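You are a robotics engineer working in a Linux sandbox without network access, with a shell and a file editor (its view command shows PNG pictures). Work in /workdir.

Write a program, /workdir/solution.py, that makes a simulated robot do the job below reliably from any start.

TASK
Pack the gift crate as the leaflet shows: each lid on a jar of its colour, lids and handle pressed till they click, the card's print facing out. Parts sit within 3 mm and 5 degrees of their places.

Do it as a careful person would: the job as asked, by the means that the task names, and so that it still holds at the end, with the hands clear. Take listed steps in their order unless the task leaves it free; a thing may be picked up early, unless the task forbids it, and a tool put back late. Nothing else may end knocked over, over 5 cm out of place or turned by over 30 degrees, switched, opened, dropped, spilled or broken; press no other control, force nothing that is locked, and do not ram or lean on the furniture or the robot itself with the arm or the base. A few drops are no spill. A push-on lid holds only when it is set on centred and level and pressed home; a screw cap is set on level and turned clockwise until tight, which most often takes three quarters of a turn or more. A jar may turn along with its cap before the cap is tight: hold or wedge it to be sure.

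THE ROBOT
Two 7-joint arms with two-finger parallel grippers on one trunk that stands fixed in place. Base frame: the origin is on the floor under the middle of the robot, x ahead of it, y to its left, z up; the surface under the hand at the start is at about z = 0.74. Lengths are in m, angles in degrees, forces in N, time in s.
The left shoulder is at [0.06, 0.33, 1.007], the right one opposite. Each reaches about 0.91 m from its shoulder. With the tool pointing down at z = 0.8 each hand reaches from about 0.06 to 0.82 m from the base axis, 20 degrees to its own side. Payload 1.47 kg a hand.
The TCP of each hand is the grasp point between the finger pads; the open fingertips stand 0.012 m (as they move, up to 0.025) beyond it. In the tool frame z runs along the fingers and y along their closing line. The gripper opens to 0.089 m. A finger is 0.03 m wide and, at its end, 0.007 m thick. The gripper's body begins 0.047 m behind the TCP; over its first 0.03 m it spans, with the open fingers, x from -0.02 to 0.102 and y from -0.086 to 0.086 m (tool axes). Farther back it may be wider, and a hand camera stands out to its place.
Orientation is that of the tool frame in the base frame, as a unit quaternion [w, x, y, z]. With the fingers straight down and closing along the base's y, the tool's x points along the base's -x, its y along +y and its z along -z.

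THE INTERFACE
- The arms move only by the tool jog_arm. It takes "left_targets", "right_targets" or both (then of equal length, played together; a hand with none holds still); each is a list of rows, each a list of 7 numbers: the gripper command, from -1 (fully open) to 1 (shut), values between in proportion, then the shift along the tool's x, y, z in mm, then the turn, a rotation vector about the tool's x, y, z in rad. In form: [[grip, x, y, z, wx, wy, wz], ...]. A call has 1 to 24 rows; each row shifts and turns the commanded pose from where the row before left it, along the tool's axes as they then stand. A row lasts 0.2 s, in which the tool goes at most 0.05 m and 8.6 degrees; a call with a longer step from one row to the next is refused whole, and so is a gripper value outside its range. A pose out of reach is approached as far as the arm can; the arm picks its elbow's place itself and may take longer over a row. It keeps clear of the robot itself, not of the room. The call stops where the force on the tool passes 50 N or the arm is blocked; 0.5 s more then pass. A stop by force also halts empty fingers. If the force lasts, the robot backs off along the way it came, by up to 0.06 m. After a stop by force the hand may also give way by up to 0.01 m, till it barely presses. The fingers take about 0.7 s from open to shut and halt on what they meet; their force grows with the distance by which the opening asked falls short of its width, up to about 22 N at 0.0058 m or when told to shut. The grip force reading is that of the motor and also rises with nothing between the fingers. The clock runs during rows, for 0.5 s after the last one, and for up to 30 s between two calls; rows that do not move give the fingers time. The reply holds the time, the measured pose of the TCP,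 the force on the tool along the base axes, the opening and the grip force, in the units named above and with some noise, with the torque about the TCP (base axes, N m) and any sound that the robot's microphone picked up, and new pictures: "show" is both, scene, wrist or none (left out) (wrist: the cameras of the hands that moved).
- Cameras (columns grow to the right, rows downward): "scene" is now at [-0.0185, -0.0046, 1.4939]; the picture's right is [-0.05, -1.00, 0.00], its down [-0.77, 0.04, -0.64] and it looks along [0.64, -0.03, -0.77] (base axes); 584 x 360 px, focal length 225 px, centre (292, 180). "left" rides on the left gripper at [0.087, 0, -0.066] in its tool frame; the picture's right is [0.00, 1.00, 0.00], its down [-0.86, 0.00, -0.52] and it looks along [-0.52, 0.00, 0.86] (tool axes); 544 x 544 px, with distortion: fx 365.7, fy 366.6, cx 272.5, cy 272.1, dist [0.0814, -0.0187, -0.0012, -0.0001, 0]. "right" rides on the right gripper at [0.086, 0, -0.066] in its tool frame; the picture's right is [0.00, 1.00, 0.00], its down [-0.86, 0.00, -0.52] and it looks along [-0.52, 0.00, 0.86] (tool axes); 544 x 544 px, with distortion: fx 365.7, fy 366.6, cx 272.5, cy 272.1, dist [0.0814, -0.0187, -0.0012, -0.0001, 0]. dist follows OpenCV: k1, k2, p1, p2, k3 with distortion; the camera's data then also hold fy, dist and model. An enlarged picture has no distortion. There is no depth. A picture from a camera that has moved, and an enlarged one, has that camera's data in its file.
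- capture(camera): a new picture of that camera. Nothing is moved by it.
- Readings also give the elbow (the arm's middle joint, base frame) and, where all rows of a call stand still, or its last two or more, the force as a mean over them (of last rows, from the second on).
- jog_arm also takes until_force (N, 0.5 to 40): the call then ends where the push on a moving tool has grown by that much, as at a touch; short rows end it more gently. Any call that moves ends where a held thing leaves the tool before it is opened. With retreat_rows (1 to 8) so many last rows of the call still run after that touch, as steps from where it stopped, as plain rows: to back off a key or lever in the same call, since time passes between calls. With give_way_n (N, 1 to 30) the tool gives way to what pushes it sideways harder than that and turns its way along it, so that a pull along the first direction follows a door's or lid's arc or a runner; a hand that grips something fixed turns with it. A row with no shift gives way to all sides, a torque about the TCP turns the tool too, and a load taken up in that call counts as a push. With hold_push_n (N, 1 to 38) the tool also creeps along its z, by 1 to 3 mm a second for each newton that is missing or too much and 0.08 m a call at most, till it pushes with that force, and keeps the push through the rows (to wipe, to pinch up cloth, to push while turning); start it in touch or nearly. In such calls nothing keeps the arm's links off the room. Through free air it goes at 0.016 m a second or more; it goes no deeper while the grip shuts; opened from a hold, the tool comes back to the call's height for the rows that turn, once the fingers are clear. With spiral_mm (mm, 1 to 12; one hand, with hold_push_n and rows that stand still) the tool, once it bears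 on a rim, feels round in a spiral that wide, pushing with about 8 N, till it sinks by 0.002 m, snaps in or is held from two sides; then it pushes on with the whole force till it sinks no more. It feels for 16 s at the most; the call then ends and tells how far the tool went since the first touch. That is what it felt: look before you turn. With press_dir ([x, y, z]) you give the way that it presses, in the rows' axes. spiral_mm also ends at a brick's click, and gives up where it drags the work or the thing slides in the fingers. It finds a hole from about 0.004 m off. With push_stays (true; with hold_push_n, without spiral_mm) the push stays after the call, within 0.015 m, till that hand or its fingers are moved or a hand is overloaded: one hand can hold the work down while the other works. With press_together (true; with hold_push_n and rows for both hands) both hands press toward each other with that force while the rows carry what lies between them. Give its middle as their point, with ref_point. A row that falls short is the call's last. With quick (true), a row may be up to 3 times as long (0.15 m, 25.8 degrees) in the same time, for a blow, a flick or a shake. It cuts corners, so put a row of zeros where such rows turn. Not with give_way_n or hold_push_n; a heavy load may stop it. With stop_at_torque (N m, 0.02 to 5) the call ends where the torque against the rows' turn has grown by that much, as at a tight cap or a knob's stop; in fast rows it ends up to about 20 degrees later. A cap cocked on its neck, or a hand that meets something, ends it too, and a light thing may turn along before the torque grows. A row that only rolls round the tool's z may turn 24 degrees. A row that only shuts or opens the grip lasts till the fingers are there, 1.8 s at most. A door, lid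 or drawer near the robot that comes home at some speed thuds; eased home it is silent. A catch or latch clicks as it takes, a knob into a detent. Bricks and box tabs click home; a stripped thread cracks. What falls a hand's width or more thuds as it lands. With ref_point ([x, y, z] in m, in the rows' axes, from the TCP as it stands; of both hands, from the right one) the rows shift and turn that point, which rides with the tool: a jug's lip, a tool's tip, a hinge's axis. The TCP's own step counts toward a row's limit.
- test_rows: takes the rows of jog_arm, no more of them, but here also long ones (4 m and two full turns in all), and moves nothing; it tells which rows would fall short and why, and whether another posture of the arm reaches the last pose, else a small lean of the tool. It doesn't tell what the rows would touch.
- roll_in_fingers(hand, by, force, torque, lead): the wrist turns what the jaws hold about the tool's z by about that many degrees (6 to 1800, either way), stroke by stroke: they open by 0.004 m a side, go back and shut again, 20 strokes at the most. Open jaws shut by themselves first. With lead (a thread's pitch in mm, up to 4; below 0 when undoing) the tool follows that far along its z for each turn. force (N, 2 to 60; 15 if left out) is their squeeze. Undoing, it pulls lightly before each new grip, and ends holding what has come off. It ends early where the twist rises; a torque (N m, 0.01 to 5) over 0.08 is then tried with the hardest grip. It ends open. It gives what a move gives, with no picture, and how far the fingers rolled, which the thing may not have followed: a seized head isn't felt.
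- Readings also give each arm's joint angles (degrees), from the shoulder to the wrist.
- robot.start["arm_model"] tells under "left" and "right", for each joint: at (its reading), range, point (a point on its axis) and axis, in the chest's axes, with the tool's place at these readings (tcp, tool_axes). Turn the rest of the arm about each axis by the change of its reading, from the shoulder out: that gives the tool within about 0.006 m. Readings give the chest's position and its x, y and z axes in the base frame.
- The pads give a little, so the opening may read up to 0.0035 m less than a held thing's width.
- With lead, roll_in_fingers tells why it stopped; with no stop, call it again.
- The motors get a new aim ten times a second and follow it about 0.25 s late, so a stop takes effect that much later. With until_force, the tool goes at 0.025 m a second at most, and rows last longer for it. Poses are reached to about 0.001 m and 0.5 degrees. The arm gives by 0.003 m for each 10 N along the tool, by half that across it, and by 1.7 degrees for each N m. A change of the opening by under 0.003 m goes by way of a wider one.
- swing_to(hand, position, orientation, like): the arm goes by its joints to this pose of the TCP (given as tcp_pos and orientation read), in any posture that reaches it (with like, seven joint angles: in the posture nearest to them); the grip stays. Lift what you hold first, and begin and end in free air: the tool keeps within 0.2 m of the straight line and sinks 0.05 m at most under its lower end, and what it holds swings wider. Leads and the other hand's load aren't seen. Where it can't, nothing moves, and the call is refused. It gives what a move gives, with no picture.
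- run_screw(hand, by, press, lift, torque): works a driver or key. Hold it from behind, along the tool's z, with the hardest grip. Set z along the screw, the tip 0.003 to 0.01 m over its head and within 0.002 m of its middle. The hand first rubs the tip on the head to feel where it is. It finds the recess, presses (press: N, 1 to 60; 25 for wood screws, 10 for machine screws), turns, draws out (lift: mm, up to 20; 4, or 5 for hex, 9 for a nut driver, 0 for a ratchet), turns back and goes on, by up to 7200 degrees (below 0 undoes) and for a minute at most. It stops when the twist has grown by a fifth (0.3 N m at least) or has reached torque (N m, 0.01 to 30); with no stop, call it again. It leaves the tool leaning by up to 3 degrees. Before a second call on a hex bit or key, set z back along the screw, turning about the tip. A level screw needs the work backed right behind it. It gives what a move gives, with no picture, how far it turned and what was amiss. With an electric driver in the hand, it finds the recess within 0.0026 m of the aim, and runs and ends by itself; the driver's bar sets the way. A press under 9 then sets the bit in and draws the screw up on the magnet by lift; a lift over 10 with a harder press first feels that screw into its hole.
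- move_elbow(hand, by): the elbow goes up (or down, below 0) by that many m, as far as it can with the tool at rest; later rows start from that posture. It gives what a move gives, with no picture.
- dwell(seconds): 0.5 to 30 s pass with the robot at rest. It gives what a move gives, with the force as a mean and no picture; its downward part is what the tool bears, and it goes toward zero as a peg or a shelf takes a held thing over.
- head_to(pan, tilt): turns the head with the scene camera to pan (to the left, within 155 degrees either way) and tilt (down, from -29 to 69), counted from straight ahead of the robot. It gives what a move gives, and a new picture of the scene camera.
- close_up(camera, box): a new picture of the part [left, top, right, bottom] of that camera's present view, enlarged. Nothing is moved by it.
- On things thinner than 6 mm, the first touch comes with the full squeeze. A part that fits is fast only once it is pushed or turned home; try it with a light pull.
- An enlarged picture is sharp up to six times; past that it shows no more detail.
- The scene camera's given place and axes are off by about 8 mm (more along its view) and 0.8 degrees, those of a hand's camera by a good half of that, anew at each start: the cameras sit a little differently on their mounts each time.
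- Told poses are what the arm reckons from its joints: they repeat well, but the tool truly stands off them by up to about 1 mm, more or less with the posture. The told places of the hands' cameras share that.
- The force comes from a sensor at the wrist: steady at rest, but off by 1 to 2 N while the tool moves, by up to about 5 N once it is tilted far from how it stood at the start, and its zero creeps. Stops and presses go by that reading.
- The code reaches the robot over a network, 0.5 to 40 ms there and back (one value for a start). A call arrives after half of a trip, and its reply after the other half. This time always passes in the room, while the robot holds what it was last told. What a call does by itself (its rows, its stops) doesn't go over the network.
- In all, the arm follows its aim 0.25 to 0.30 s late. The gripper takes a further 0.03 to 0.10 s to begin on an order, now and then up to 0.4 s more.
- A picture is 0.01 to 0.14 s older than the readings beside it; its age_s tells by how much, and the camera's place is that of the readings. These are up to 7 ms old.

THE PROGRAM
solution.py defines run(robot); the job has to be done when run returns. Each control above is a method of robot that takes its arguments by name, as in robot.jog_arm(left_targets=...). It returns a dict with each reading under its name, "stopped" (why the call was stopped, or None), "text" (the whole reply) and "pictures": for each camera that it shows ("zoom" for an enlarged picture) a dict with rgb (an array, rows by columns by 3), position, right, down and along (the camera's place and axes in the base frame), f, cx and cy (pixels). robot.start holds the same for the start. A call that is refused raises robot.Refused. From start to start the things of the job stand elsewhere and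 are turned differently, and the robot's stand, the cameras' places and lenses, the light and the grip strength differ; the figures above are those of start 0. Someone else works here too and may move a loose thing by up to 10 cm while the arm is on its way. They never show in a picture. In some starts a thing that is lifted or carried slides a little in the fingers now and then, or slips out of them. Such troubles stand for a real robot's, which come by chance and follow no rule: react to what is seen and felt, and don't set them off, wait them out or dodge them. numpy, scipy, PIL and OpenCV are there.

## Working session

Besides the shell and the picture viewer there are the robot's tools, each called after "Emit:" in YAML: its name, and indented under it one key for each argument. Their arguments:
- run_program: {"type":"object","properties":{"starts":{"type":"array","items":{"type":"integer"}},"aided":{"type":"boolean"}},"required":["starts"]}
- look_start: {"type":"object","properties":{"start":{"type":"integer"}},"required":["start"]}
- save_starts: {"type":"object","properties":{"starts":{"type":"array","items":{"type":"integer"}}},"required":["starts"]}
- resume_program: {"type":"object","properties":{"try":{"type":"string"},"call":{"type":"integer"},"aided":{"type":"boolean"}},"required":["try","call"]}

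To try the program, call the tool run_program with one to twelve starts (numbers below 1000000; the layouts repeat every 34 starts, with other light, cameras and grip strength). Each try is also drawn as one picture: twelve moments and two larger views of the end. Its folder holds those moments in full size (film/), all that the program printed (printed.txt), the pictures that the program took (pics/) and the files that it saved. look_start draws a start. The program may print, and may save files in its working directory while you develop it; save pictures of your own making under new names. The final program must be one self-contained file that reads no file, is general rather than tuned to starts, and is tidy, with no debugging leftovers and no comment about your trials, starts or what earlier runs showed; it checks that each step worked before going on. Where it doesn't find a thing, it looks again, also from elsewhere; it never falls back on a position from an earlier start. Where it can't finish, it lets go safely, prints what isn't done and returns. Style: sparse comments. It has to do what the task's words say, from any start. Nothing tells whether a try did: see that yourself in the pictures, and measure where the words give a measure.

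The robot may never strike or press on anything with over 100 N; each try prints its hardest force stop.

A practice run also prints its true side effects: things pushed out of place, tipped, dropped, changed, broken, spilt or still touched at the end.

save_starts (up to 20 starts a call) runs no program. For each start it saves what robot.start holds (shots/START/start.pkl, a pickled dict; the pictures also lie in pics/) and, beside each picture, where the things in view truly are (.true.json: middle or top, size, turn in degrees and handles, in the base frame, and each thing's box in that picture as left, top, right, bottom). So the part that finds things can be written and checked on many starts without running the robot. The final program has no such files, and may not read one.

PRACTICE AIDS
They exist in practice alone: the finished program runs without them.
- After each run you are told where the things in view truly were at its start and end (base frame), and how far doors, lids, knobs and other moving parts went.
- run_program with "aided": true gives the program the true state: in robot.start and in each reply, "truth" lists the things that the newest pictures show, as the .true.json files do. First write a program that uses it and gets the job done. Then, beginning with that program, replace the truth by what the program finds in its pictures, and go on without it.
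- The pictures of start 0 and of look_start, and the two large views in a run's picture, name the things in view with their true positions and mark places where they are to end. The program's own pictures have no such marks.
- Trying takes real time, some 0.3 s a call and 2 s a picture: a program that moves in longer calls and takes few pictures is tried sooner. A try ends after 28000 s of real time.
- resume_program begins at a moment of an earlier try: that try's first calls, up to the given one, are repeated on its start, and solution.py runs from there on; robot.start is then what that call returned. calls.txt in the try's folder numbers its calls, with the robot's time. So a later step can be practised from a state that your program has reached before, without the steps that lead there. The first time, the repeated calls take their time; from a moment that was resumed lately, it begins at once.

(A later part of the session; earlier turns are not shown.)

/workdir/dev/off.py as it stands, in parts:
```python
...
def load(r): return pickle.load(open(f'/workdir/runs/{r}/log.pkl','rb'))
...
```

View /workdir/pics/m.png

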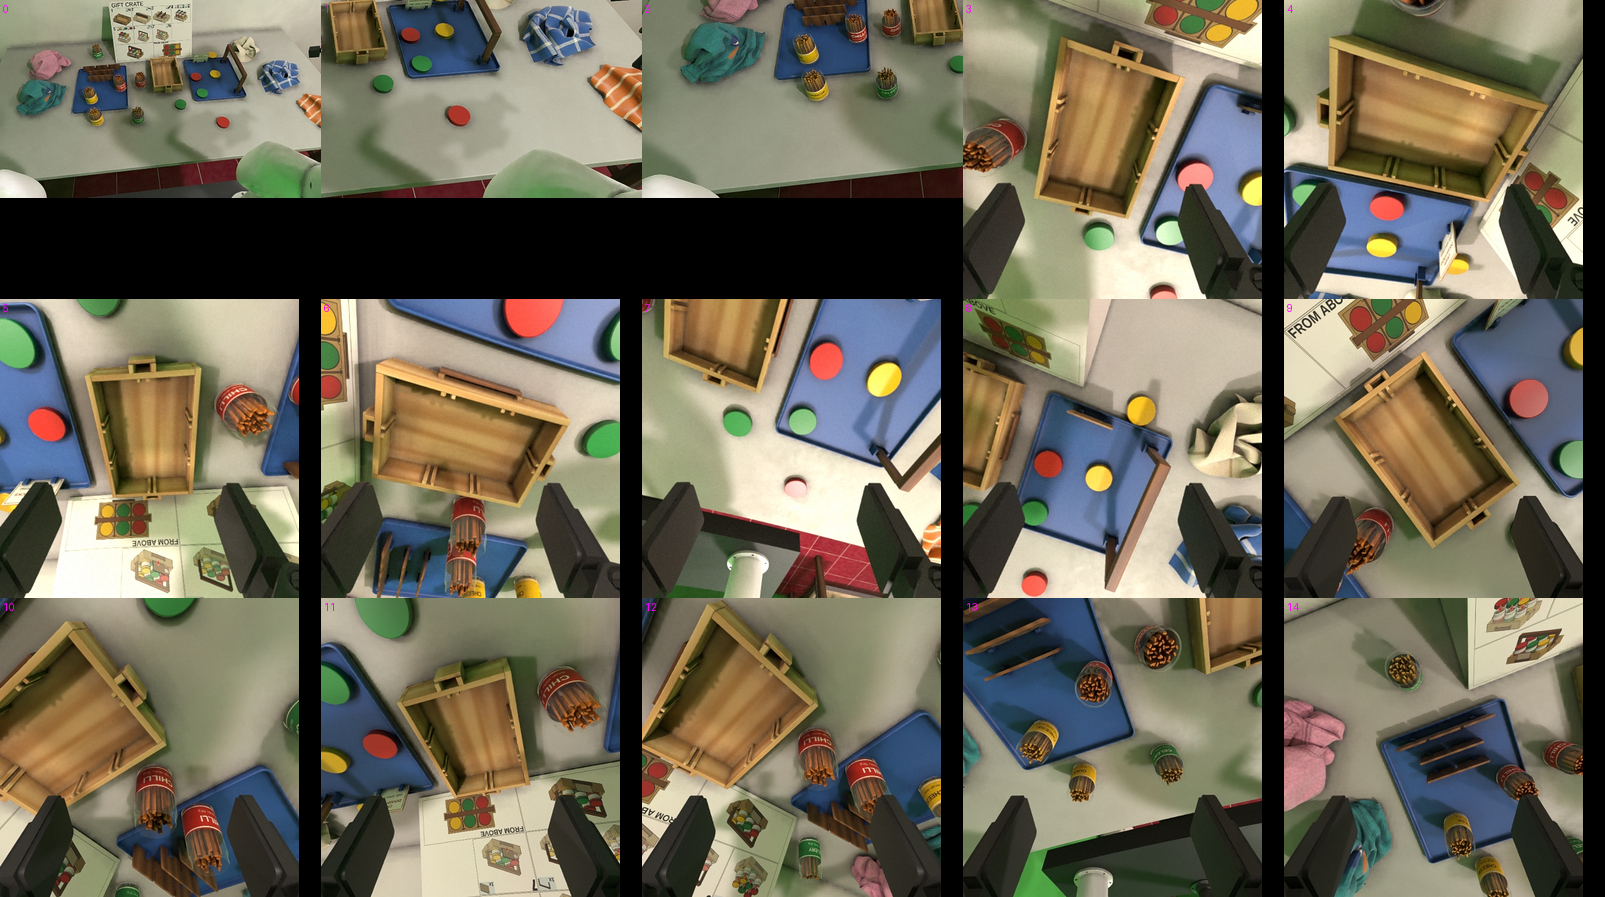

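```bash
cd /workdir; ls dev runs shots | head -80; cat dev/p0_head.py dev/p1_model.py dev/p2_arm.py
```

```text
dev:
cal0.py
cal11.pkl
d1.py
e1.py
e2.py
e3.py
e4.py
e5.py
e6.py
e7.py
m1.py
m2.py
mont.py
off.py
p0_head.py
p1_model.py
p2_arm.py
xlib.py

runs:
002_start1
003_start1
004_start11
005_start11
006_start11
007_start18
008_start18
009_start11
010_start11
011_start14

shots:
0
1
10
11
12
13
14
15
16
17
18
19
2
3
4
5
6
7
8
9
"""Packs the gift crate in the leaflet's order: dividers, jars, lids, handle, card."""
import itertools
from dataclasses import dataclass, field

import cv2
import numpy as np
from scipy.optimize import least_squares
from scipy.spatial.transform import Rotation


# ---------------------------------------------------------------- rigid motions

def frame(position=(0, 0, 0), rotation=None):
    T = np.eye(4)
    T[:3, 3] = position
    if rotation is not None:
        T[:3, :3] = rotation
    return T


def shift(x=0.0, y=0.0, z=0.0):
    return frame((x, y, z))


def turn(axis, degrees):
    c, s = np.cos(np.radians(degrees)), np.sin(np.radians(degrees))
    i, j = {"x": (1, 2), "y": (2, 0), "z": (0, 1)}[axis]
    T = np.eye(4)
    T[i, i], T[i, j], T[j, i], T[j, j] = c, -s, s, c
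    return T


def twist(six):
    return frame(six[:3], cv2.Rodrigues(np.array(six[3:6], float))[0])


def inverse(T):
    return frame(-T[:3, :3].T @ T[:3, 3], T[:3, :3].T)


def apply(T, points):
    return np.asarray(points, float) @ T[:3, :3].T + T[:3, 3]


def rotvec(R):
    return Rotation.from_matrix(R[:3, :3]).as_rotvec()


def heading(T):
    return np.degrees(np.arctan2(T[1, 0], T[0, 0]))


def wrap(degrees):
    return (degrees + 180) % 360 - 180


def unit(v):
    return v / np.maximum(np.linalg.norm(v, axis=-1, keepdims=True), 1e-12)


def apart(A, B):
    """Distance (m) and angle (degrees) between two poses."""
    return np.linalg.norm(A[:3, 3] - B[:3, 3]), np.degrees(np.linalg.norm(rotvec(A[:3, :3].T @ B[:3, :3])))


def span(half, step):
    n = int(round(half / step))
    return np.arange(-n, n + 1) * step


# ---------------------------------------------------------------- solids

TABLE = 0.74
TRAY_FLOOR = 0.004
DOWN = turn("y", 180)


@dataclass
class Solid:
    """A box, or a cylinder about its own z."""
    pose: np.ndarray
    half: np.ndarray
    round: bool = False

    def at(self, T):
        return Solid(T @ self.pose, self.half, self.round)

    def distance(self, points):
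        q = np.abs((points - self.pose[:3, 3]) @ self.pose[:3, :3])
        if self.round:
            q = np.stack([np.hypot(q[..., 0], q[..., 1]), q[..., 2]], -1) - self.half[1:]
        else:
            q = q - self.half
        return np.linalg.norm(np.maximum(q, 0), axis=-1) + np.minimum(q.max(-1), 0)

    def hides(self, eye, points, grow=0.0):
        back = inverse(self.pose)
        o = apply(back, eye)
        d = apply(back, points) - o
        d = np.where(np.abs(d) < 1e-9, 1e-9, d)
        half = self.half + grow
        a, b = (-half - o) / d, (half - o) / d
        enter, leave = np.minimum(a, b).max(-1), np.maximum(a, b).min(-1)
        if self.round:
            dd = (d[..., :2] ** 2).sum(-1)
            mid = -(d[..., :2] @ o[:2]) / dd
            chord = mid ** 2 - (o[:2] @ o[:2] - half[0] ** 2) / dd
            root = np.sqrt(np.maximum(chord, 0))
            enter, leave = np.maximum(enter, mid - root), np.minimum(leave, mid + root)
        return (enter < leave) & (enter < 1) & (leave > 0)

    def skin(self, spacing):
        axes = [np.linspace(-h, h, int(np.ceil(2 * h / spacing)) + 1) for h in self.half]
        p = np.stack(np.meshgrid(*axes), -1).reshape(-1, 3)
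        p = p[(np.abs(p) > self.half - 1e-9).any(1)]
        if self.round:
            p[:, :2] = unit(p[:, :2]) * np.abs(p[:, :2]).max(1, keepdims=True)
        return apply(self.pose, p)


def block(x, y, z):
    """A box given by its extents in mm; a single number stands for plus and minus that."""
    ends = np.array([(-e, e) if np.isscalar(e) else sorted(e) for e in (x, y, z)]) / 1000
    return Solid(frame(ends.mean(1)), (ends[:, 1] - ends[:, 0]) / 2)


def drum(radius, z):
    return Solid(block(radius, radius, z).pose, block(radius, radius, z).half, True)


def link(a, b, width, thickness):
    """A bar between two points (mm) of the tool's y-z plane."""
    a, b = np.array([0, *a]) / 1000, np.array([0, *b]) / 1000
    pose = frame((a + b) / 2) @ turn("x", np.degrees(np.arctan2(b[2] - a[2], b[1] - a[1])))
    return Solid(pose, np.array([width / 2000, np.linalg.norm(b - a) / 2, thickness / 2000]))


def fingertip(opening):
    """How far the fingertips stand beyond the TCP."""
    return np.sqrt(0.052 ** 2 - (opening / 2 - 0.010) ** 2) - 0.0268


def finger_solids(opening):
    w, tip = opening * 500, fingertip(opening) * 1000
    pivot = (w + 12, tip - 47)
    knuckle = (np.interp(w, (0, 22, 44), (48, 66, 81)), np.interp(w, (0, 22, 44), (-41, -50, -67)))
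    one = [block(15, (w, w + 7), (tip - 40, tip)), block(8, (w + 7, w + 14), (tip - 42, tip - 8)),
           block(14, (w + 2, w + 20), (tip - 54, tip - 40)), link(pivot, (22, -52), 28, 12),
           link(pivot, knuckle, 16, 13), link(knuckle, (45, -82), 16, 14)]
    return one + [s.at(turn("z", 180)) for s in one]


PALM = [block((-24, 30), 54, (-90, -47)), block((-36, 38), 56, (-150, -90)), drum(50, (-200, -150)),
        drum(68, (-310, -190)), block((-56, -30), 16, (-126, -78))]
CAMERA_MOUNT = [block(14, 14, 14).at(shift(0.092, 0, -0.083) @ turn("y", -31)),
                block(30, 7, 7).at(shift(0.060, 0, -0.104) @ turn("y", -31))]


def hand_points(opening):
    pads = [s.skin(0.005) for s in finger_solids(opening)]
    return np.vstack(pads + [s.skin(0.014) for s in PALM + CAMERA_MOUNT])


def clearance(points, solids, limit=0.03):
    """Smallest distance from the points to the solids, counted up to limit."""
    low, high = points.min(0) - limit, points.max(0) + limit
    best = limit
    for s in solids:
        size = np.abs(s.pose[:3, :3]) @ s.half
        a, b = s.pose[:3, 3] - size, s.pose[:3, 3] + size
        if (a < high).all() and (b > low).all():
            near = points[((points > a - limit) & (points < b + limit)).all(1)]
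            if len(near):
                best = min(best, s.distance(near).min())
    return best


# ---------------------------------------------------------------- arms

MAX_OPENING = 0.0888
STRETCH = (0.19, 0.643)
ROLL_LIMIT = 166


class Trouble(Exception):
    """A step did not work; it may be tried again."""


def tool_pose(position, yaw, tilt=0.0):
    """Fingers down, turned about the vertical, then tilted about their closing line."""
    return frame(position) @ turn("z", yaw) @ DOWN @ turn("y", tilt)


def yaw_and_swing(T):
    q = Rotation.from_matrix((T @ DOWN)[:3, :3]).as_quat()
    yaw = np.degrees(2 * np.arctan2(q[2], q[3]))
    return yaw, rotvec(turn("z", -yaw) @ T @ DOWN)


def between(A, B, extra_turn=0, step=0.045):
    """Poses from A (left out) to B; whatever is upright in the hand at both ends stays so."""
    (ya, sa), (yb, sb) = yaw_and_swing(A), yaw_and_swing(B)
    spin = wrap(yb - ya) + extra_turn
    angle = np.hypot(spin, np.degrees(np.linalg.norm(sb - sa)))
    n = int(max(1, np.ceil(apart(A, B)[0] / step - 1e-6), np.ceil(angle / 7.5)))
    return [frame(A[:3, 3] + f * (B[:3, 3] - A[:3, 3])) @ turn("z", ya + f * spin)
            @ twist([0, 0, 0, *(sa + f * (sb - sa))]) @ DOWN for f in np.arange(1, n + 1) / n]


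class Arm:
    def __init__(self, robot, side, readings):
        self.robot, self.side, self.readings = robot, side, readings
        self.sign = 1 if side == "left" else -1
        self.shoulder = np.array(readings["chest position"]) + robot.start["arm_model"][side]["point"][0]
        self.rest = tool_pose((0.34, 0.60 * self.sign, 1.03), 130 * self.sign)
        self.aim = self.pose
        self.command = -1.0
        self.heard = ""
        self.load = None
        self.grasp = None

    @property
    def pose(self):
        w, x, y, z = self.readings[self.side + "_orientation"]
        return frame(self.readings[self.side + "_tcp_pos"], Rotation.from_quat([x, y, z, w]).as_matrix())

    @property
    def opening(self):
        return self.readings[self.side + "_width"]

    def posture(self, T):
        """Distance from shoulder to wrist, and the last joint's angle, with the elbow up."""
        x, y, z = (T[:3, 3] - 0.247 * T[:3, 2] - self.shoulder) @ T[:3, :3]
        return np.hypot(z, np.hypot(x, y) - 0.0757), self.sign * np.degrees(np.arctan2(y, x))

    def reaches(self, T, spare=0.0):
        stretch, roll = self.posture(T)
        return STRETCH[0] + spare < stretch < STRETCH[1] - spare and abs(roll) < ROLL_LIMIT

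    def drawn_in(self, T):
        """The nearest pose at the same height that the arm can stretch to."""
        inward = unit((self.shoulder - T[:3, 3]) * [1, 1, 0]) * 0.004
        for _ in range(60):
            if self.posture(T)[0] < STRETCH[1] - 0.003:
                break
            T = frame(inward) @ T
        return T

    def note(self, reply):
        self.readings.update({k: v for k, v in reply.items() if k != "pictures"})
        self.heard += str(reply.get("heard", ""))
        return reply

    def follow(self, poses, **options):
        """Runs through the poses, one row each; returns why the arm stopped, if it did."""
        for i in range(0, len(poses), 24):
            rows = []
            for T in poses[i:i + 24]:
                step = inverse(self.aim) @ T
                rows.append([self.command, *(step[:3, 3] * 1000).tolist(), *rotvec(step).tolist()])
                self.aim = T
            reply = self.note(self.robot.jog_arm(**{self.side + "_targets": rows}, **options))
            miss = inverse(self.aim) @ self.pose
            if reply["stopped"] or np.greater(apart(self.aim, self.pose), (0.005, 2.5)).any():
                self.aim = self.pose
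                return reply["stopped"] or "fell short"
            self.aim = self.aim @ twist(0.5 * np.r_[miss[:3, 3], rotvec(miss)])
        return None

    def move(self, T, step=0.045, **options):
        return self.follow(between(self.aim, T, step=step), **options)

    def settle(self, T, tolerance=0.0005):
        for _ in range(4):
            if np.less(apart(self.pose, T), (tolerance, 0.4)).all():
                return
            if self.move(T, step=0.02):
                raise Trouble("the hand did not get to its pose")

    def swing(self, T):
        wrist = T[:3, 3] - 0.247 * T[:3, 2] - self.shoulder
        like = [-self.sign * np.degrees(np.arctan2(wrist[1], wrist[0])), 10, 0, 100, 0, 75, self.posture(T)[1]]
        x, y, z, w = Rotation.from_matrix(T[:3, :3]).as_quat().tolist()
        self.note(self.robot.swing_to(hand=self.side, position=T[:3, 3].tolist(), orientation=[w, x, y, z],
                                      like=[float(a) for a in like]))
        self.aim = self.pose

    def open_to(self, opening):
        self.command = float(np.clip(1 - 2 * opening / MAX_OPENING, -1, 1))
        self.note(self.robot.jog_arm(**{self.side + "_targets": [[self.command, 0, 0, 0, 0, 0, 0]]}))
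```

```bash
cd /workdir; cat dev/d1.py dev/off.py dev/mont.py dev/cal0.py
```

```text
import pickle
def run(robot):
    rd=dict(robot.start);log=[]
    L,R=Arm(robot,'left',rd),Arm(robot,'right',rd)
    def pic(h,box=None,tag=''):
        r=robot.close_up(camera=h,box=box) if box else robot.capture(camera=h)
        P=r['pictures']['zoom' if box else h]
        log.append(dict(h=h,tag=tag,pic=P,state={k:v for k,v in rd.items() if k not in('pictures','arm_model','text','truth')},truth=r.get('truth')))
        return P
    for a in(L,R):
        a.swing(a.rest);print(rd[a.side+'_joint angles'],apart(a.pose,a.rest))
    r=L.note(robot.head_to(pan=-6.,tilt=52.));S=r['pictures']['scene']
    def box(x,y):
        c=(np.array([[a,b,z] for a in x for b in y for z in(.74,.83)])-S['position'])@np.array([S['right'],S['down'],S['along']]).T
        uv=c[:,:2]/c[:,2:]*S['f']+[S['cx'],S['cy']]
        return [int(v) for v in np.clip(np.r_[uv.min(0),uv.max(0)],0,[584,360,584,360])]
    pic('scene',box((.27,.97),(-.66,.46)),'all')
    for x in((.27,.62),(.55,.97)):
        for y in((-.68,-.05),(-.15,.48)): pic('scene',box(x,y),'tile')
    c=[t for t in log[0]['truth'] if t['name']=='gift crate'][0]['centre']
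    for a in(R,L):
        az=np.degrees(np.arctan2(*(np.array(c)-a.shoulder)[1::-1]))
        targets=[(np.array([c[0],c[1],.78]),az+a.sign*rho,d,'cal') for rho,d in((180,.26),(90,.22),(20,.30),(270,.24))]
        targets+=[(np.array([.5,a.sign*.2-.1,.74]),a.sign*160,.42,'survey'),(np.array([.75,a.sign*.3-.1,.74]),a.sign*160,.40,'survey')]
        for p,yaw,d,tag in targets:
            for tilt in(0,10,-10,20,-20,30,-30,40,50,60):
                T=tool_pose(p,yaw,tilt)@turn('y',-31.)@shift(0,0,-d)@turn('y',31.)@shift(-.087,0,.066)@np.eye(4)
                T=T if True else T
                if a.reaches(T,.005):break
            else:
                T=a.drawn_in(tool_pose(p,yaw,0)@turn('y',-31.)@shift(0,0,-d)@turn('y',31.)@shift(-.087,0,.066));tilt=None
            if T[2,3]<.91: T=a.drawn_in(shift(0,0,.91-T[2,3])@T)
            for e in(0,360,-360):
                path=between(a.aim,T,e)
                j=np.array([a.posture(P)[1] for P in [a.aim]+path])
                if np.abs(np.diff(j)).max()<90:break
            s=a.follow(path);print(a.side,tag,tilt,np.round(T[:3,3],3),np.round(a.posture(T),3),rd[a.side+'_joint angles'],s)
            pic(a.side,None,tag)
        a.swing(a.rest)
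    pickle.dump(log,open('log.pkl','wb'))
import numpy as np, pickle, cv2
from scipy.spatial.transform import Rotation as Rot
from scipy.optimize import least_squares
from mont import mont
np.set_printoptions(suppress=True,linewidth=200)
def load(r): return pickle.load(open(f'/workdir/runs/{r}/log.pkl','rb'))
def campose(P,d=np.zeros(6)):
    R=np.array([P['right'],P['down'],P['along']]).T
    U,_,V=np.linalg.svd(R);R=U@V
    return np.array(P['position'])+R@d[:3], R@Rot.from_rotvec(d[3:6]).as_matrix()
def KD(P): return np.array([[P['f'],0,P['cx']],[0,P.get('fy',P['f']),P['cy']],[0,0,1.]]),np.array(P.get('dist',np.zeros(5)),float)
def proj(P,X,d=np.zeros(6)):
    p,R=campose(P,d);c=(np.atleast_2d(X)-p)@R
    x,y=c[:,0]/c[:,2],c[:,1]/c[:,2];k1,k2,p1,p2,_=P.get('dist',np.zeros(5));r2=x*x+y*y;s=1+k1*r2+k2*r2*r2
    xd=x*s+2*p1*x*y+p2*(r2+2*x*x);yd=y*s+p1*(r2+2*y*y)+2*p2*x*y
    return np.c_[P['f']*xd+P['cx'],P.get('fy',P['f'])*yd+P['cy']]
def ray(P,uv,d=np.zeros(6)):
    K,D=KD(P);n=cv2.undistortPoints(np.array(uv,float).reshape(-1,1,2),K,D).reshape(-1,2)
    p,R=campose(P,d);v=np.c_[n,np.ones(len(n))]@R.T
    return p,v/np.linalg.norm(v,axis=1)[:,None]
def ortho(P,d,o,ex,ey,w,h,res):
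    u,v=np.meshgrid(np.arange(int(w/res))*res,np.arange(int(h/res))*res)
    X=np.array(o)+u[...,None]*np.array(ex)+v[...,None]*np.array(ey)
    uv=proj(P,X.reshape(-1,3),d).reshape(*u.shape,2).astype(np.float32)
    return cv2.remap(P['rgb'],uv[...,0],uv[...,1],cv2.INTER_CUBIC)
def gridded(P,d,o,ex,ey,ur,vr,res,step=.01,gain=1.0):
    ex,ey=np.array(ex,float),np.array(ey,float)
    im=ortho(P,d,np.array(o)+ur[0]*ex+vr[1]*ey,ex,-ey,ur[1]-ur[0],vr[1]-vr[0],res)
    im=np.clip(im*gain,0,255).astype(np.uint8);g=im.copy()
    for u in np.arange(np.ceil(ur[0]/step-1e-6),ur[1]/step)*step:
        x=int(round((u-ur[0])/res));cv2.line(g,(x,0),(x,im.shape[0]),(0,255,255),1);cv2.putText(im,f'{u*1000:.0f}',(x+2,im.shape[0]-4),0,.35,(255,255,255))
    for v in np.arange(np.ceil(vr[0]/step-1e-6),vr[1]/step)*step:
        y=int(round((vr[1]-v)/res));cv2.line(g,(0,y),(im.shape[1],y),(0,255,255),1);cv2.putText(im,f'{v*1000:.0f}',(2,y-2),0,.35,(255,255,255))
    return cv2.addWeighted(im,.72,g,.28,0)
def tri(obs):
    A=np.zeros((3,3));b=np.zeros(3);L=[]
    for (P,d),uv in obs:
        p,v=ray(P,[uv],d);M=np.eye(3)-np.outer(v[0],v[0]);A+=M;b+=M@p;L.append((p,M))
    X=np.linalg.solve(A,b);return np.round(X,4),np.round([np.linalg.norm(M@(X-p))*1e3 for p,M in L],1)
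import sys,pickle,numpy as np
from PIL import Image, ImageDraw
def mont(ims,cols,out='/workdir/pics/m.png',scale=1,labels=None):
    ims=[Image.fromarray(np.asarray(m,np.uint8)) if not isinstance(m,Image.Image) else m for m in ims]
    ims=[m.resize((int(m.width*scale),int(m.height*scale)),Image.LANCZOS) for m in ims]
    w=max(m.width for m in ims);h=max(m.height for m in ims)
    W=Image.new('RGB',(w*cols,h*((len(ims)+cols-1)//cols)))
    for i,m in enumerate(ims):
        W.paste(m,((i%cols)*w,(i//cols)*h)); ImageDraw.Draw(W).text(((i%cols)*w+3,(i//cols)*h+3),str(labels[i] if labels else i),fill=(255,0,255))
    W.save(out)
if __name__=='__main__':
    L=pickle.load(open(sys.argv[1]+'/log.pkl','rb'))
    idx=[int(a) for a in sys.argv[3:]] or range(len(L))
    mont([L[i]['pic']['rgb'] for i in idx],int(sys.argv[2]),labels=list(idx))
from off import *
from p0_head import *
A=load('004_start11');B=load('005_start11')
views=[('right',A[i]['pic']) for i in (0,1,2,3,4,6,7,8)]+[('left',B[i]['pic']) for i in (4,5,6)]
def model(q):
    x,y,a,L,W,T=q[:6];H=.788
    E=[]
    for l,w in((L,W),(L-T,W-T)):
        for s in(-1,1):
            for t in np.linspace(-.93,.93,40):
                E.append([s*w,t*l,H,0,1,0]);E.append([t*w,s*l,H,1,0,0])
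    E=np.array(E);R=Rot.from_euler('z',a).as_matrix()
    return E[:,:3]@R.T+[x,y,0],E[:,3:]@R.T
def match(P,X,T,d,reach):
    uv=proj(P,X,d);t=proj(P,X+1e-4*T,d)-uv;t/=np.linalg.norm(t,axis=1)[:,None];n=t[:,::-1]*[1,-1]
    o=np.arange(-reach-1,reach+1.01,.5);im=cv2.GaussianBlur(P['rgb'].astype(np.float32),(0,0),.7);pr=0
    for k in(-2,-1,0,1,2):
        m=(uv[:,None]+o[None,:,None]*n[:,None]+k*t[:,None]).astype(np.float32)
        pr=pr+cv2.remap(im,m[...,0],m[...,1],cv2.INTER_CUBIC)/5
    g=np.linalg.norm(pr[:,2:]-pr[:,:-2],axis=2);o=o[1:-1]
    i=np.argmax(g,1).clip(1,len(o)-2);r=np.arange(len(i));a,b,c=g[r,i-1],g[r,i],g[r,i+1]
    off=o[i]+.25*(a-c)/np.minimum(a-2*b+c,-1e-6)
    ok=(b>=a)&(b>=c)&(b>5)&(uv>5).all(1)&(uv<539).all(1)
    return ok,uv+off[:,None]*n,n
def G(P):
    im=cv2.GaussianBlur(P['rgb'].astype(np.float32),(0,0),1.0)
    return np.minimum(np.sqrt((cv2.Sobel(im,-1,1,0)**2+cv2.Sobel(im,-1,0,1)**2).sum(2)),80)
q=np.array([.59,-.06,0,.1,.068,.006]);M=[]
X,T=model(q)
for h,P in views:
    g=G(P);best=[]
    for dz in span(.012,.002):
      for a in span(1,.5):
        Y=apply(shift(.59,-.06,dz)@turn('z',a)@shift(-.59,.06),X[::3])
        S=np.array([[i,j,0] for i in span(.01,.001) for j in span(.01,.001)])
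        uv=np.round(proj(P,(Y[None]+S[:,None]).reshape(-1,3))).astype(int).clip(0,543)
        s=g[uv[:,1],uv[:,0]].reshape(len(S),-1).mean(1);best.append((s.max(),dz,a,*S[s.argmax()][:2]))
    s,dz,a,dx,dy=max(best);T0=shift(.59+dx,-.06+dy,dz)@turn('z',a)@shift(-.59,.06)
    Y=apply(T0,X);d=np.zeros(6)
    for reach in(4,3,2,2):
        ok,uv,n=match(P,Y,T,d,reach)
        d=least_squares(lambda d:np.r_[((proj(P,Y[ok],d)-uv[ok])*n[ok]).sum(1),d*100],d,loss='cauchy',f_scale=.7,x_scale=.001).x
    M.append((ok,uv,n));print(h,np.round([s,dz*1e3,a,dx*1e3,dy*1e3],1),ok.sum())
x=np.r_[q,np.zeros(12)]
for reach in(3,2,2,2):
    def res(x,sep=False):
        X,T=model(x[:6]);r=[((proj(P,X[ok],x[6:12] if h=='left' else x[12:18])-uv[ok])*n[ok]).sum(1) for (h,P),(ok,uv,n) in zip(views,M)]
        return r if sep else np.concatenate(r)
    x=least_squares(res,x,loss='soft_l1',f_scale=.7,x_scale=.001).x
    print(np.round(x[:6]*1000,2),np.round(x[6:9]*1000,2),np.round(np.degrees(x[9:12]),2),np.round(x[12:15]*1000,2),np.round(np.degrees(x[15:18]),2))
    print([(len(r),float(round(np.median(abs(r)),2))) for r in res(x,True)])
    X,T=model(x[:6]);M=[match(P,X,T,x[6:12] if h=='left' else x[12:18],reach) for h,P in views]
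pickle.dump({'left':x[6:12],'right':x[12:18]},open('cal11.pkl','wb'))
```

```bash
cd /workdir; python3 dev/mont.py runs/011_start14 4 5 6 7 8 9 10 11 12 13 14 15 16; python3 -c "
import pickle
L=pickle.load(open('runs/011_start14/log.pkl','rb'))
for l in L: print(l['h'],l['tag'],l['pic']['rgb'].shape,round(l['pic']['f'],1), list(l['pic'].keys()))
print(L[0]['truth'])
"; cp pics/m.png pics/m1.png; python3 dev/mont.py runs/011_start14 3 0 1 2 3 4
```

```text
scene all (360, 584, 3) 371.5 ['position', 'right', 'down', 'along', 'f', 'cx', 'cy', 'age_s', 'rgb']
scene tile (360, 584, 3) 658.2 ['position', 'right', 'down', 'along', 'f', 'cx', 'cy', 'age_s', 'rgb']
scene tile (360, 584, 3) 630.6 ['position', 'right', 'down', 'along', 'f', 'cx', 'cy', 'age_s', 'rgb']
scene tile (360, 584, 3) 811.2 ['position', 'right', 'down', 'along', 'f', 'cx', 'cy', 'age_s', 'rgb']
scene tile (360, 584, 3) 785.8 ['position', 'right', 'down', 'along', 'f', 'cx', 'cy', 'age_s', 'rgb']
right cal (544, 544, 3) 365.7 ['position', 'right', 'down', 'along', 'f', 'cx', 'cy', 'fy', 'dist', 'model', 'age_s', 'rgb']
right cal (544, 544, 3) 365.7 ['position', 'right', 'down', 'along', 'f', 'cx', 'cy', 'fy', 'dist', 'model', 'age_s', 'rgb']
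right cal (544, 544, 3) 365.7 ['position', 'right', 'down', 'along', 'f', 'cx', 'cy', 'fy', 'dist', 'model', 'age_s', 'rgb']
right cal (544, 544, 3) 365.7 ['position', 'right', 'down', 'along', 'f', 'cx', 'cy', 'fy', 'dist', 'model', 'age_s', 'rgb']
right survey (544, 544, 3) 365.7 ['position', 'right', 'down', 'along', 'f', 'cx', 'cy', 'fy', 'dist', 'model', 'age_s', 'rgb']
right survey (544, 544, 3) 365.7 ['position', 'right', 'down', 'along', 'f', 'cx', 'cy', 'fy', 'dist', 'model', 'age_s', 'rgb']
left cal (544, 544, 3) 365.7 ['position', 'right', 'down', 'along', 'f', 'cx', 'cy', 'fy', 'dist', 'model', 'age_s', 'rgb']
left cal (544, 544, 3) 365.7 ['position', 'right', 'down', 'along', 'f', 'cx', 'cy', 'fy', 'dist', 'model', 'age_s', 'rgb']
left cal (544, 544, 3) 365.7 ['position', 'right', 'down', 'along', 'f', 'cx', 'cy', 'fy', 'dist', 'model', 'age_s', 'rgb']
left cal (544, 544, 3) 365.7 ['position', 'right', 'down', 'along', 'f', 'cx', 'cy', 'fy', 'dist', 'model', 'age_s', 'rgb']
left survey (544, 544, 3) 365.7 ['position', 'right', 'down', 'along', 'f', 'cx', 'cy', 'fy', 'dist', 'model', 'age_s', 'rgb']
left survey (544, 544, 3) 365.7 ['position', 'right', 'down', 'along', 'f', 'cx', 'cy', 'fy', 'dist', 'model', 'age_s', 'rgb']
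[{'name': 'gift crate', 'centre': [0.7, -0.155, 0.764], 'size': [0.228, 0.146, 0.048], 'yaw': -1.0, 'tilt': 0, 'foot_top_z': [0.74, 0.788]}, {'name': 'long divider', 'centre': [0.778, 0.17, 0.766], 'size': [0.186, 0.004, 0.04], 'yaw': -90.0, 'tilt': 0, 'foot_top_z': [0.746, 0.786]}, {'name': 'short divider', 'centre': [0.704, 0.17, 0.766], 'size': [0.004, 0.122, 0.04], 'yaw': 0.0, 'tilt': 0, 'foot_top_z': [0.746, 0.786]}, {'name': 'short divider', 'centre': [0.741, 0.17, 0.766], 'size': [0.004, 0.122, 0.04], 'yaw': 0.0, 'tilt': 0, 'foot_top_z': [0.746, 0.786]}, {'name': 'chilli jar', 'centre': [0.645, 0.077, 0.786], 'size': [0.052, 0.052, 0.085], 'yaw': 16.0, 'tilt': 0, 'foot_top_z': [0.744, 0.829]}, {'name': 'chilli jar', 'centre': [0.659, -0.022, 0.782], 'size': [0.052, 0.052, 0.085], 'yaw': 41.0, 'tilt': 0, 'foot_top_z': [0.74, 0.825]}, {'name': 'celery jar', 'centre': [0.895, 0.197, 0.782], 'size': [0.052, 0.052, 0.085], 'yaw': 0.0, 'tilt': 0, 'foot_top_z': [0.74, 0.825]}, {'name': 'celery jar', 'centre': [0.455, 0.005, 0.782], 'size': [0.052, 0.052, 0.085], 'yaw': -164.0, 'tilt': 0, 'foot_top_z': [0.74, 0.825]}, {'name': 'cheese jar', 'centre': [0.468, 0.18, 0.782], 'size': [0.052, 0.052, 0.085], 'yaw': -171.0, 'tilt': 0, 'foot_top_z': [0.74, 0.825]}, {'name': 'cheese jar', 'centre': [0.585, 0.211, 0.786], 'size': [0.052, 0.052, 0.085], 'yaw': 115.0, 'tilt': 0, 'foot_top_z': [0.744, 0.829]}, {'name': 'gift card', 'centre': [0.787, -0.354, 0.774], 'size': [0.08, 0.003, 0.056], 'yaw': -91.0, 'tilt': 0, 'foot_top_z': [0.746, 0.802]}, {'name': 'red lid', 'centre': [0.401, -0.357, 0.746], 'size': [0.053, 0.053, 0.012], 'yaw': 110.0, 'tilt': 0, 'foot_top_z': [0.74, 0.752]}, {'name': 'red lid', 'centre': [0.673, -0.303, 0.75], 'size': [0.053, 0.053, 0.012], 'yaw': -46.0, 'tilt':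 0, 'foot_top_z': [0.744, 0.756]}, {'name': 'green lid', 'centre': [0.515, -0.194, 0.746], 'size': [0.053, 0.053, 0.012], 'yaw': 116.0, 'tilt': 0, 'foot_top_z': [0.74, 0.752]}, {'name': 'green lid', 'centre': [0.565, -0.307, 0.75], 'size': [0.053, 0.053, 0.012], 'yaw': 32.0, 'tilt': 0, 'foot_top_z': [0.744, 0.756]}, {'name': 'yellow lid', 'centre': [0.831, -0.435, 0.746], 'size': [0.053, 0.053, 0.012], 'yaw': -94.0, 'tilt': 0, 'foot_top_z': [0.74, 0.753]}]
```

View /workdir/pics/m.png

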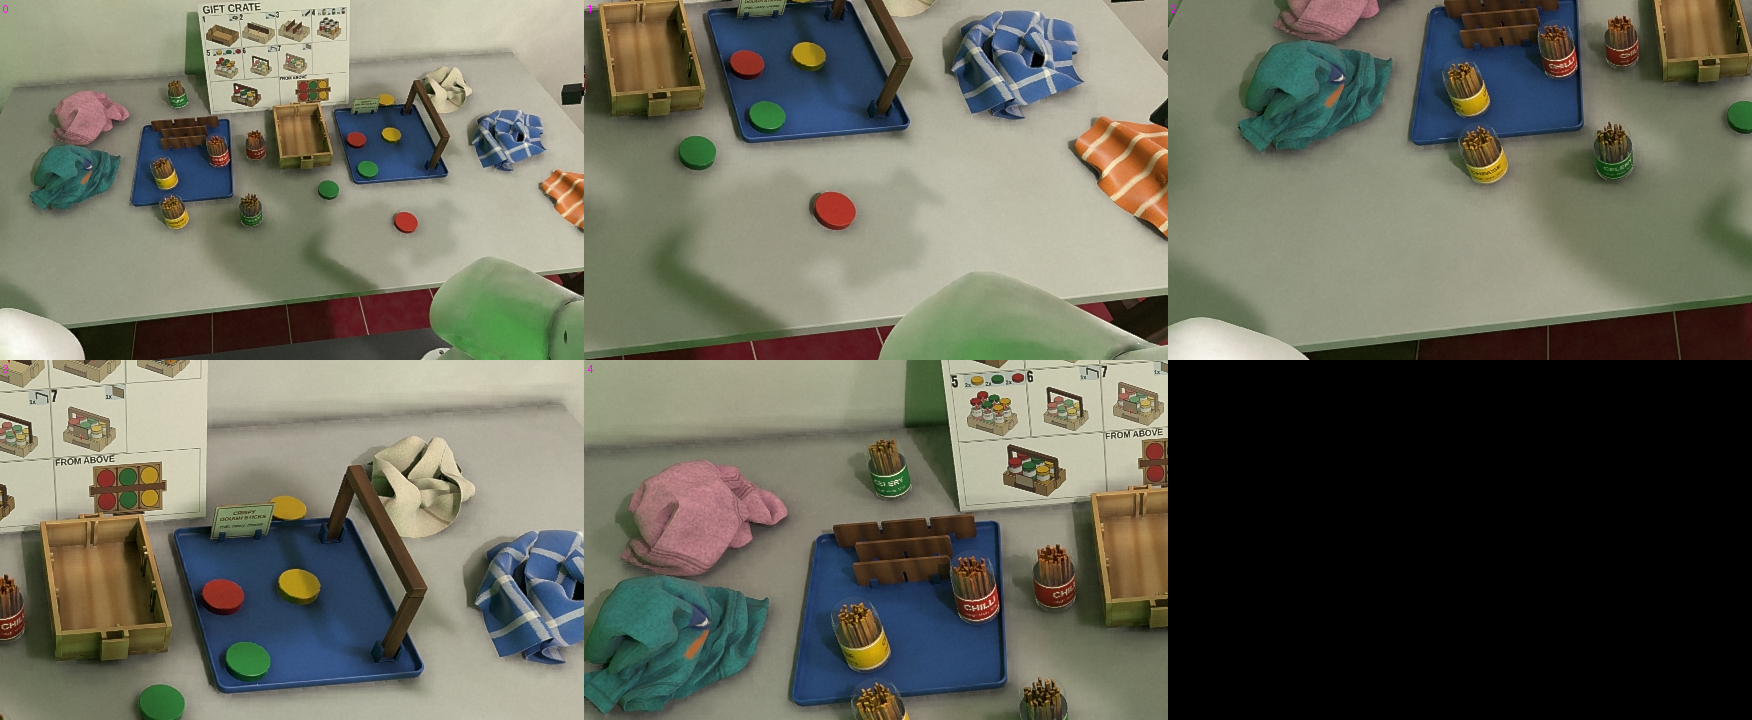

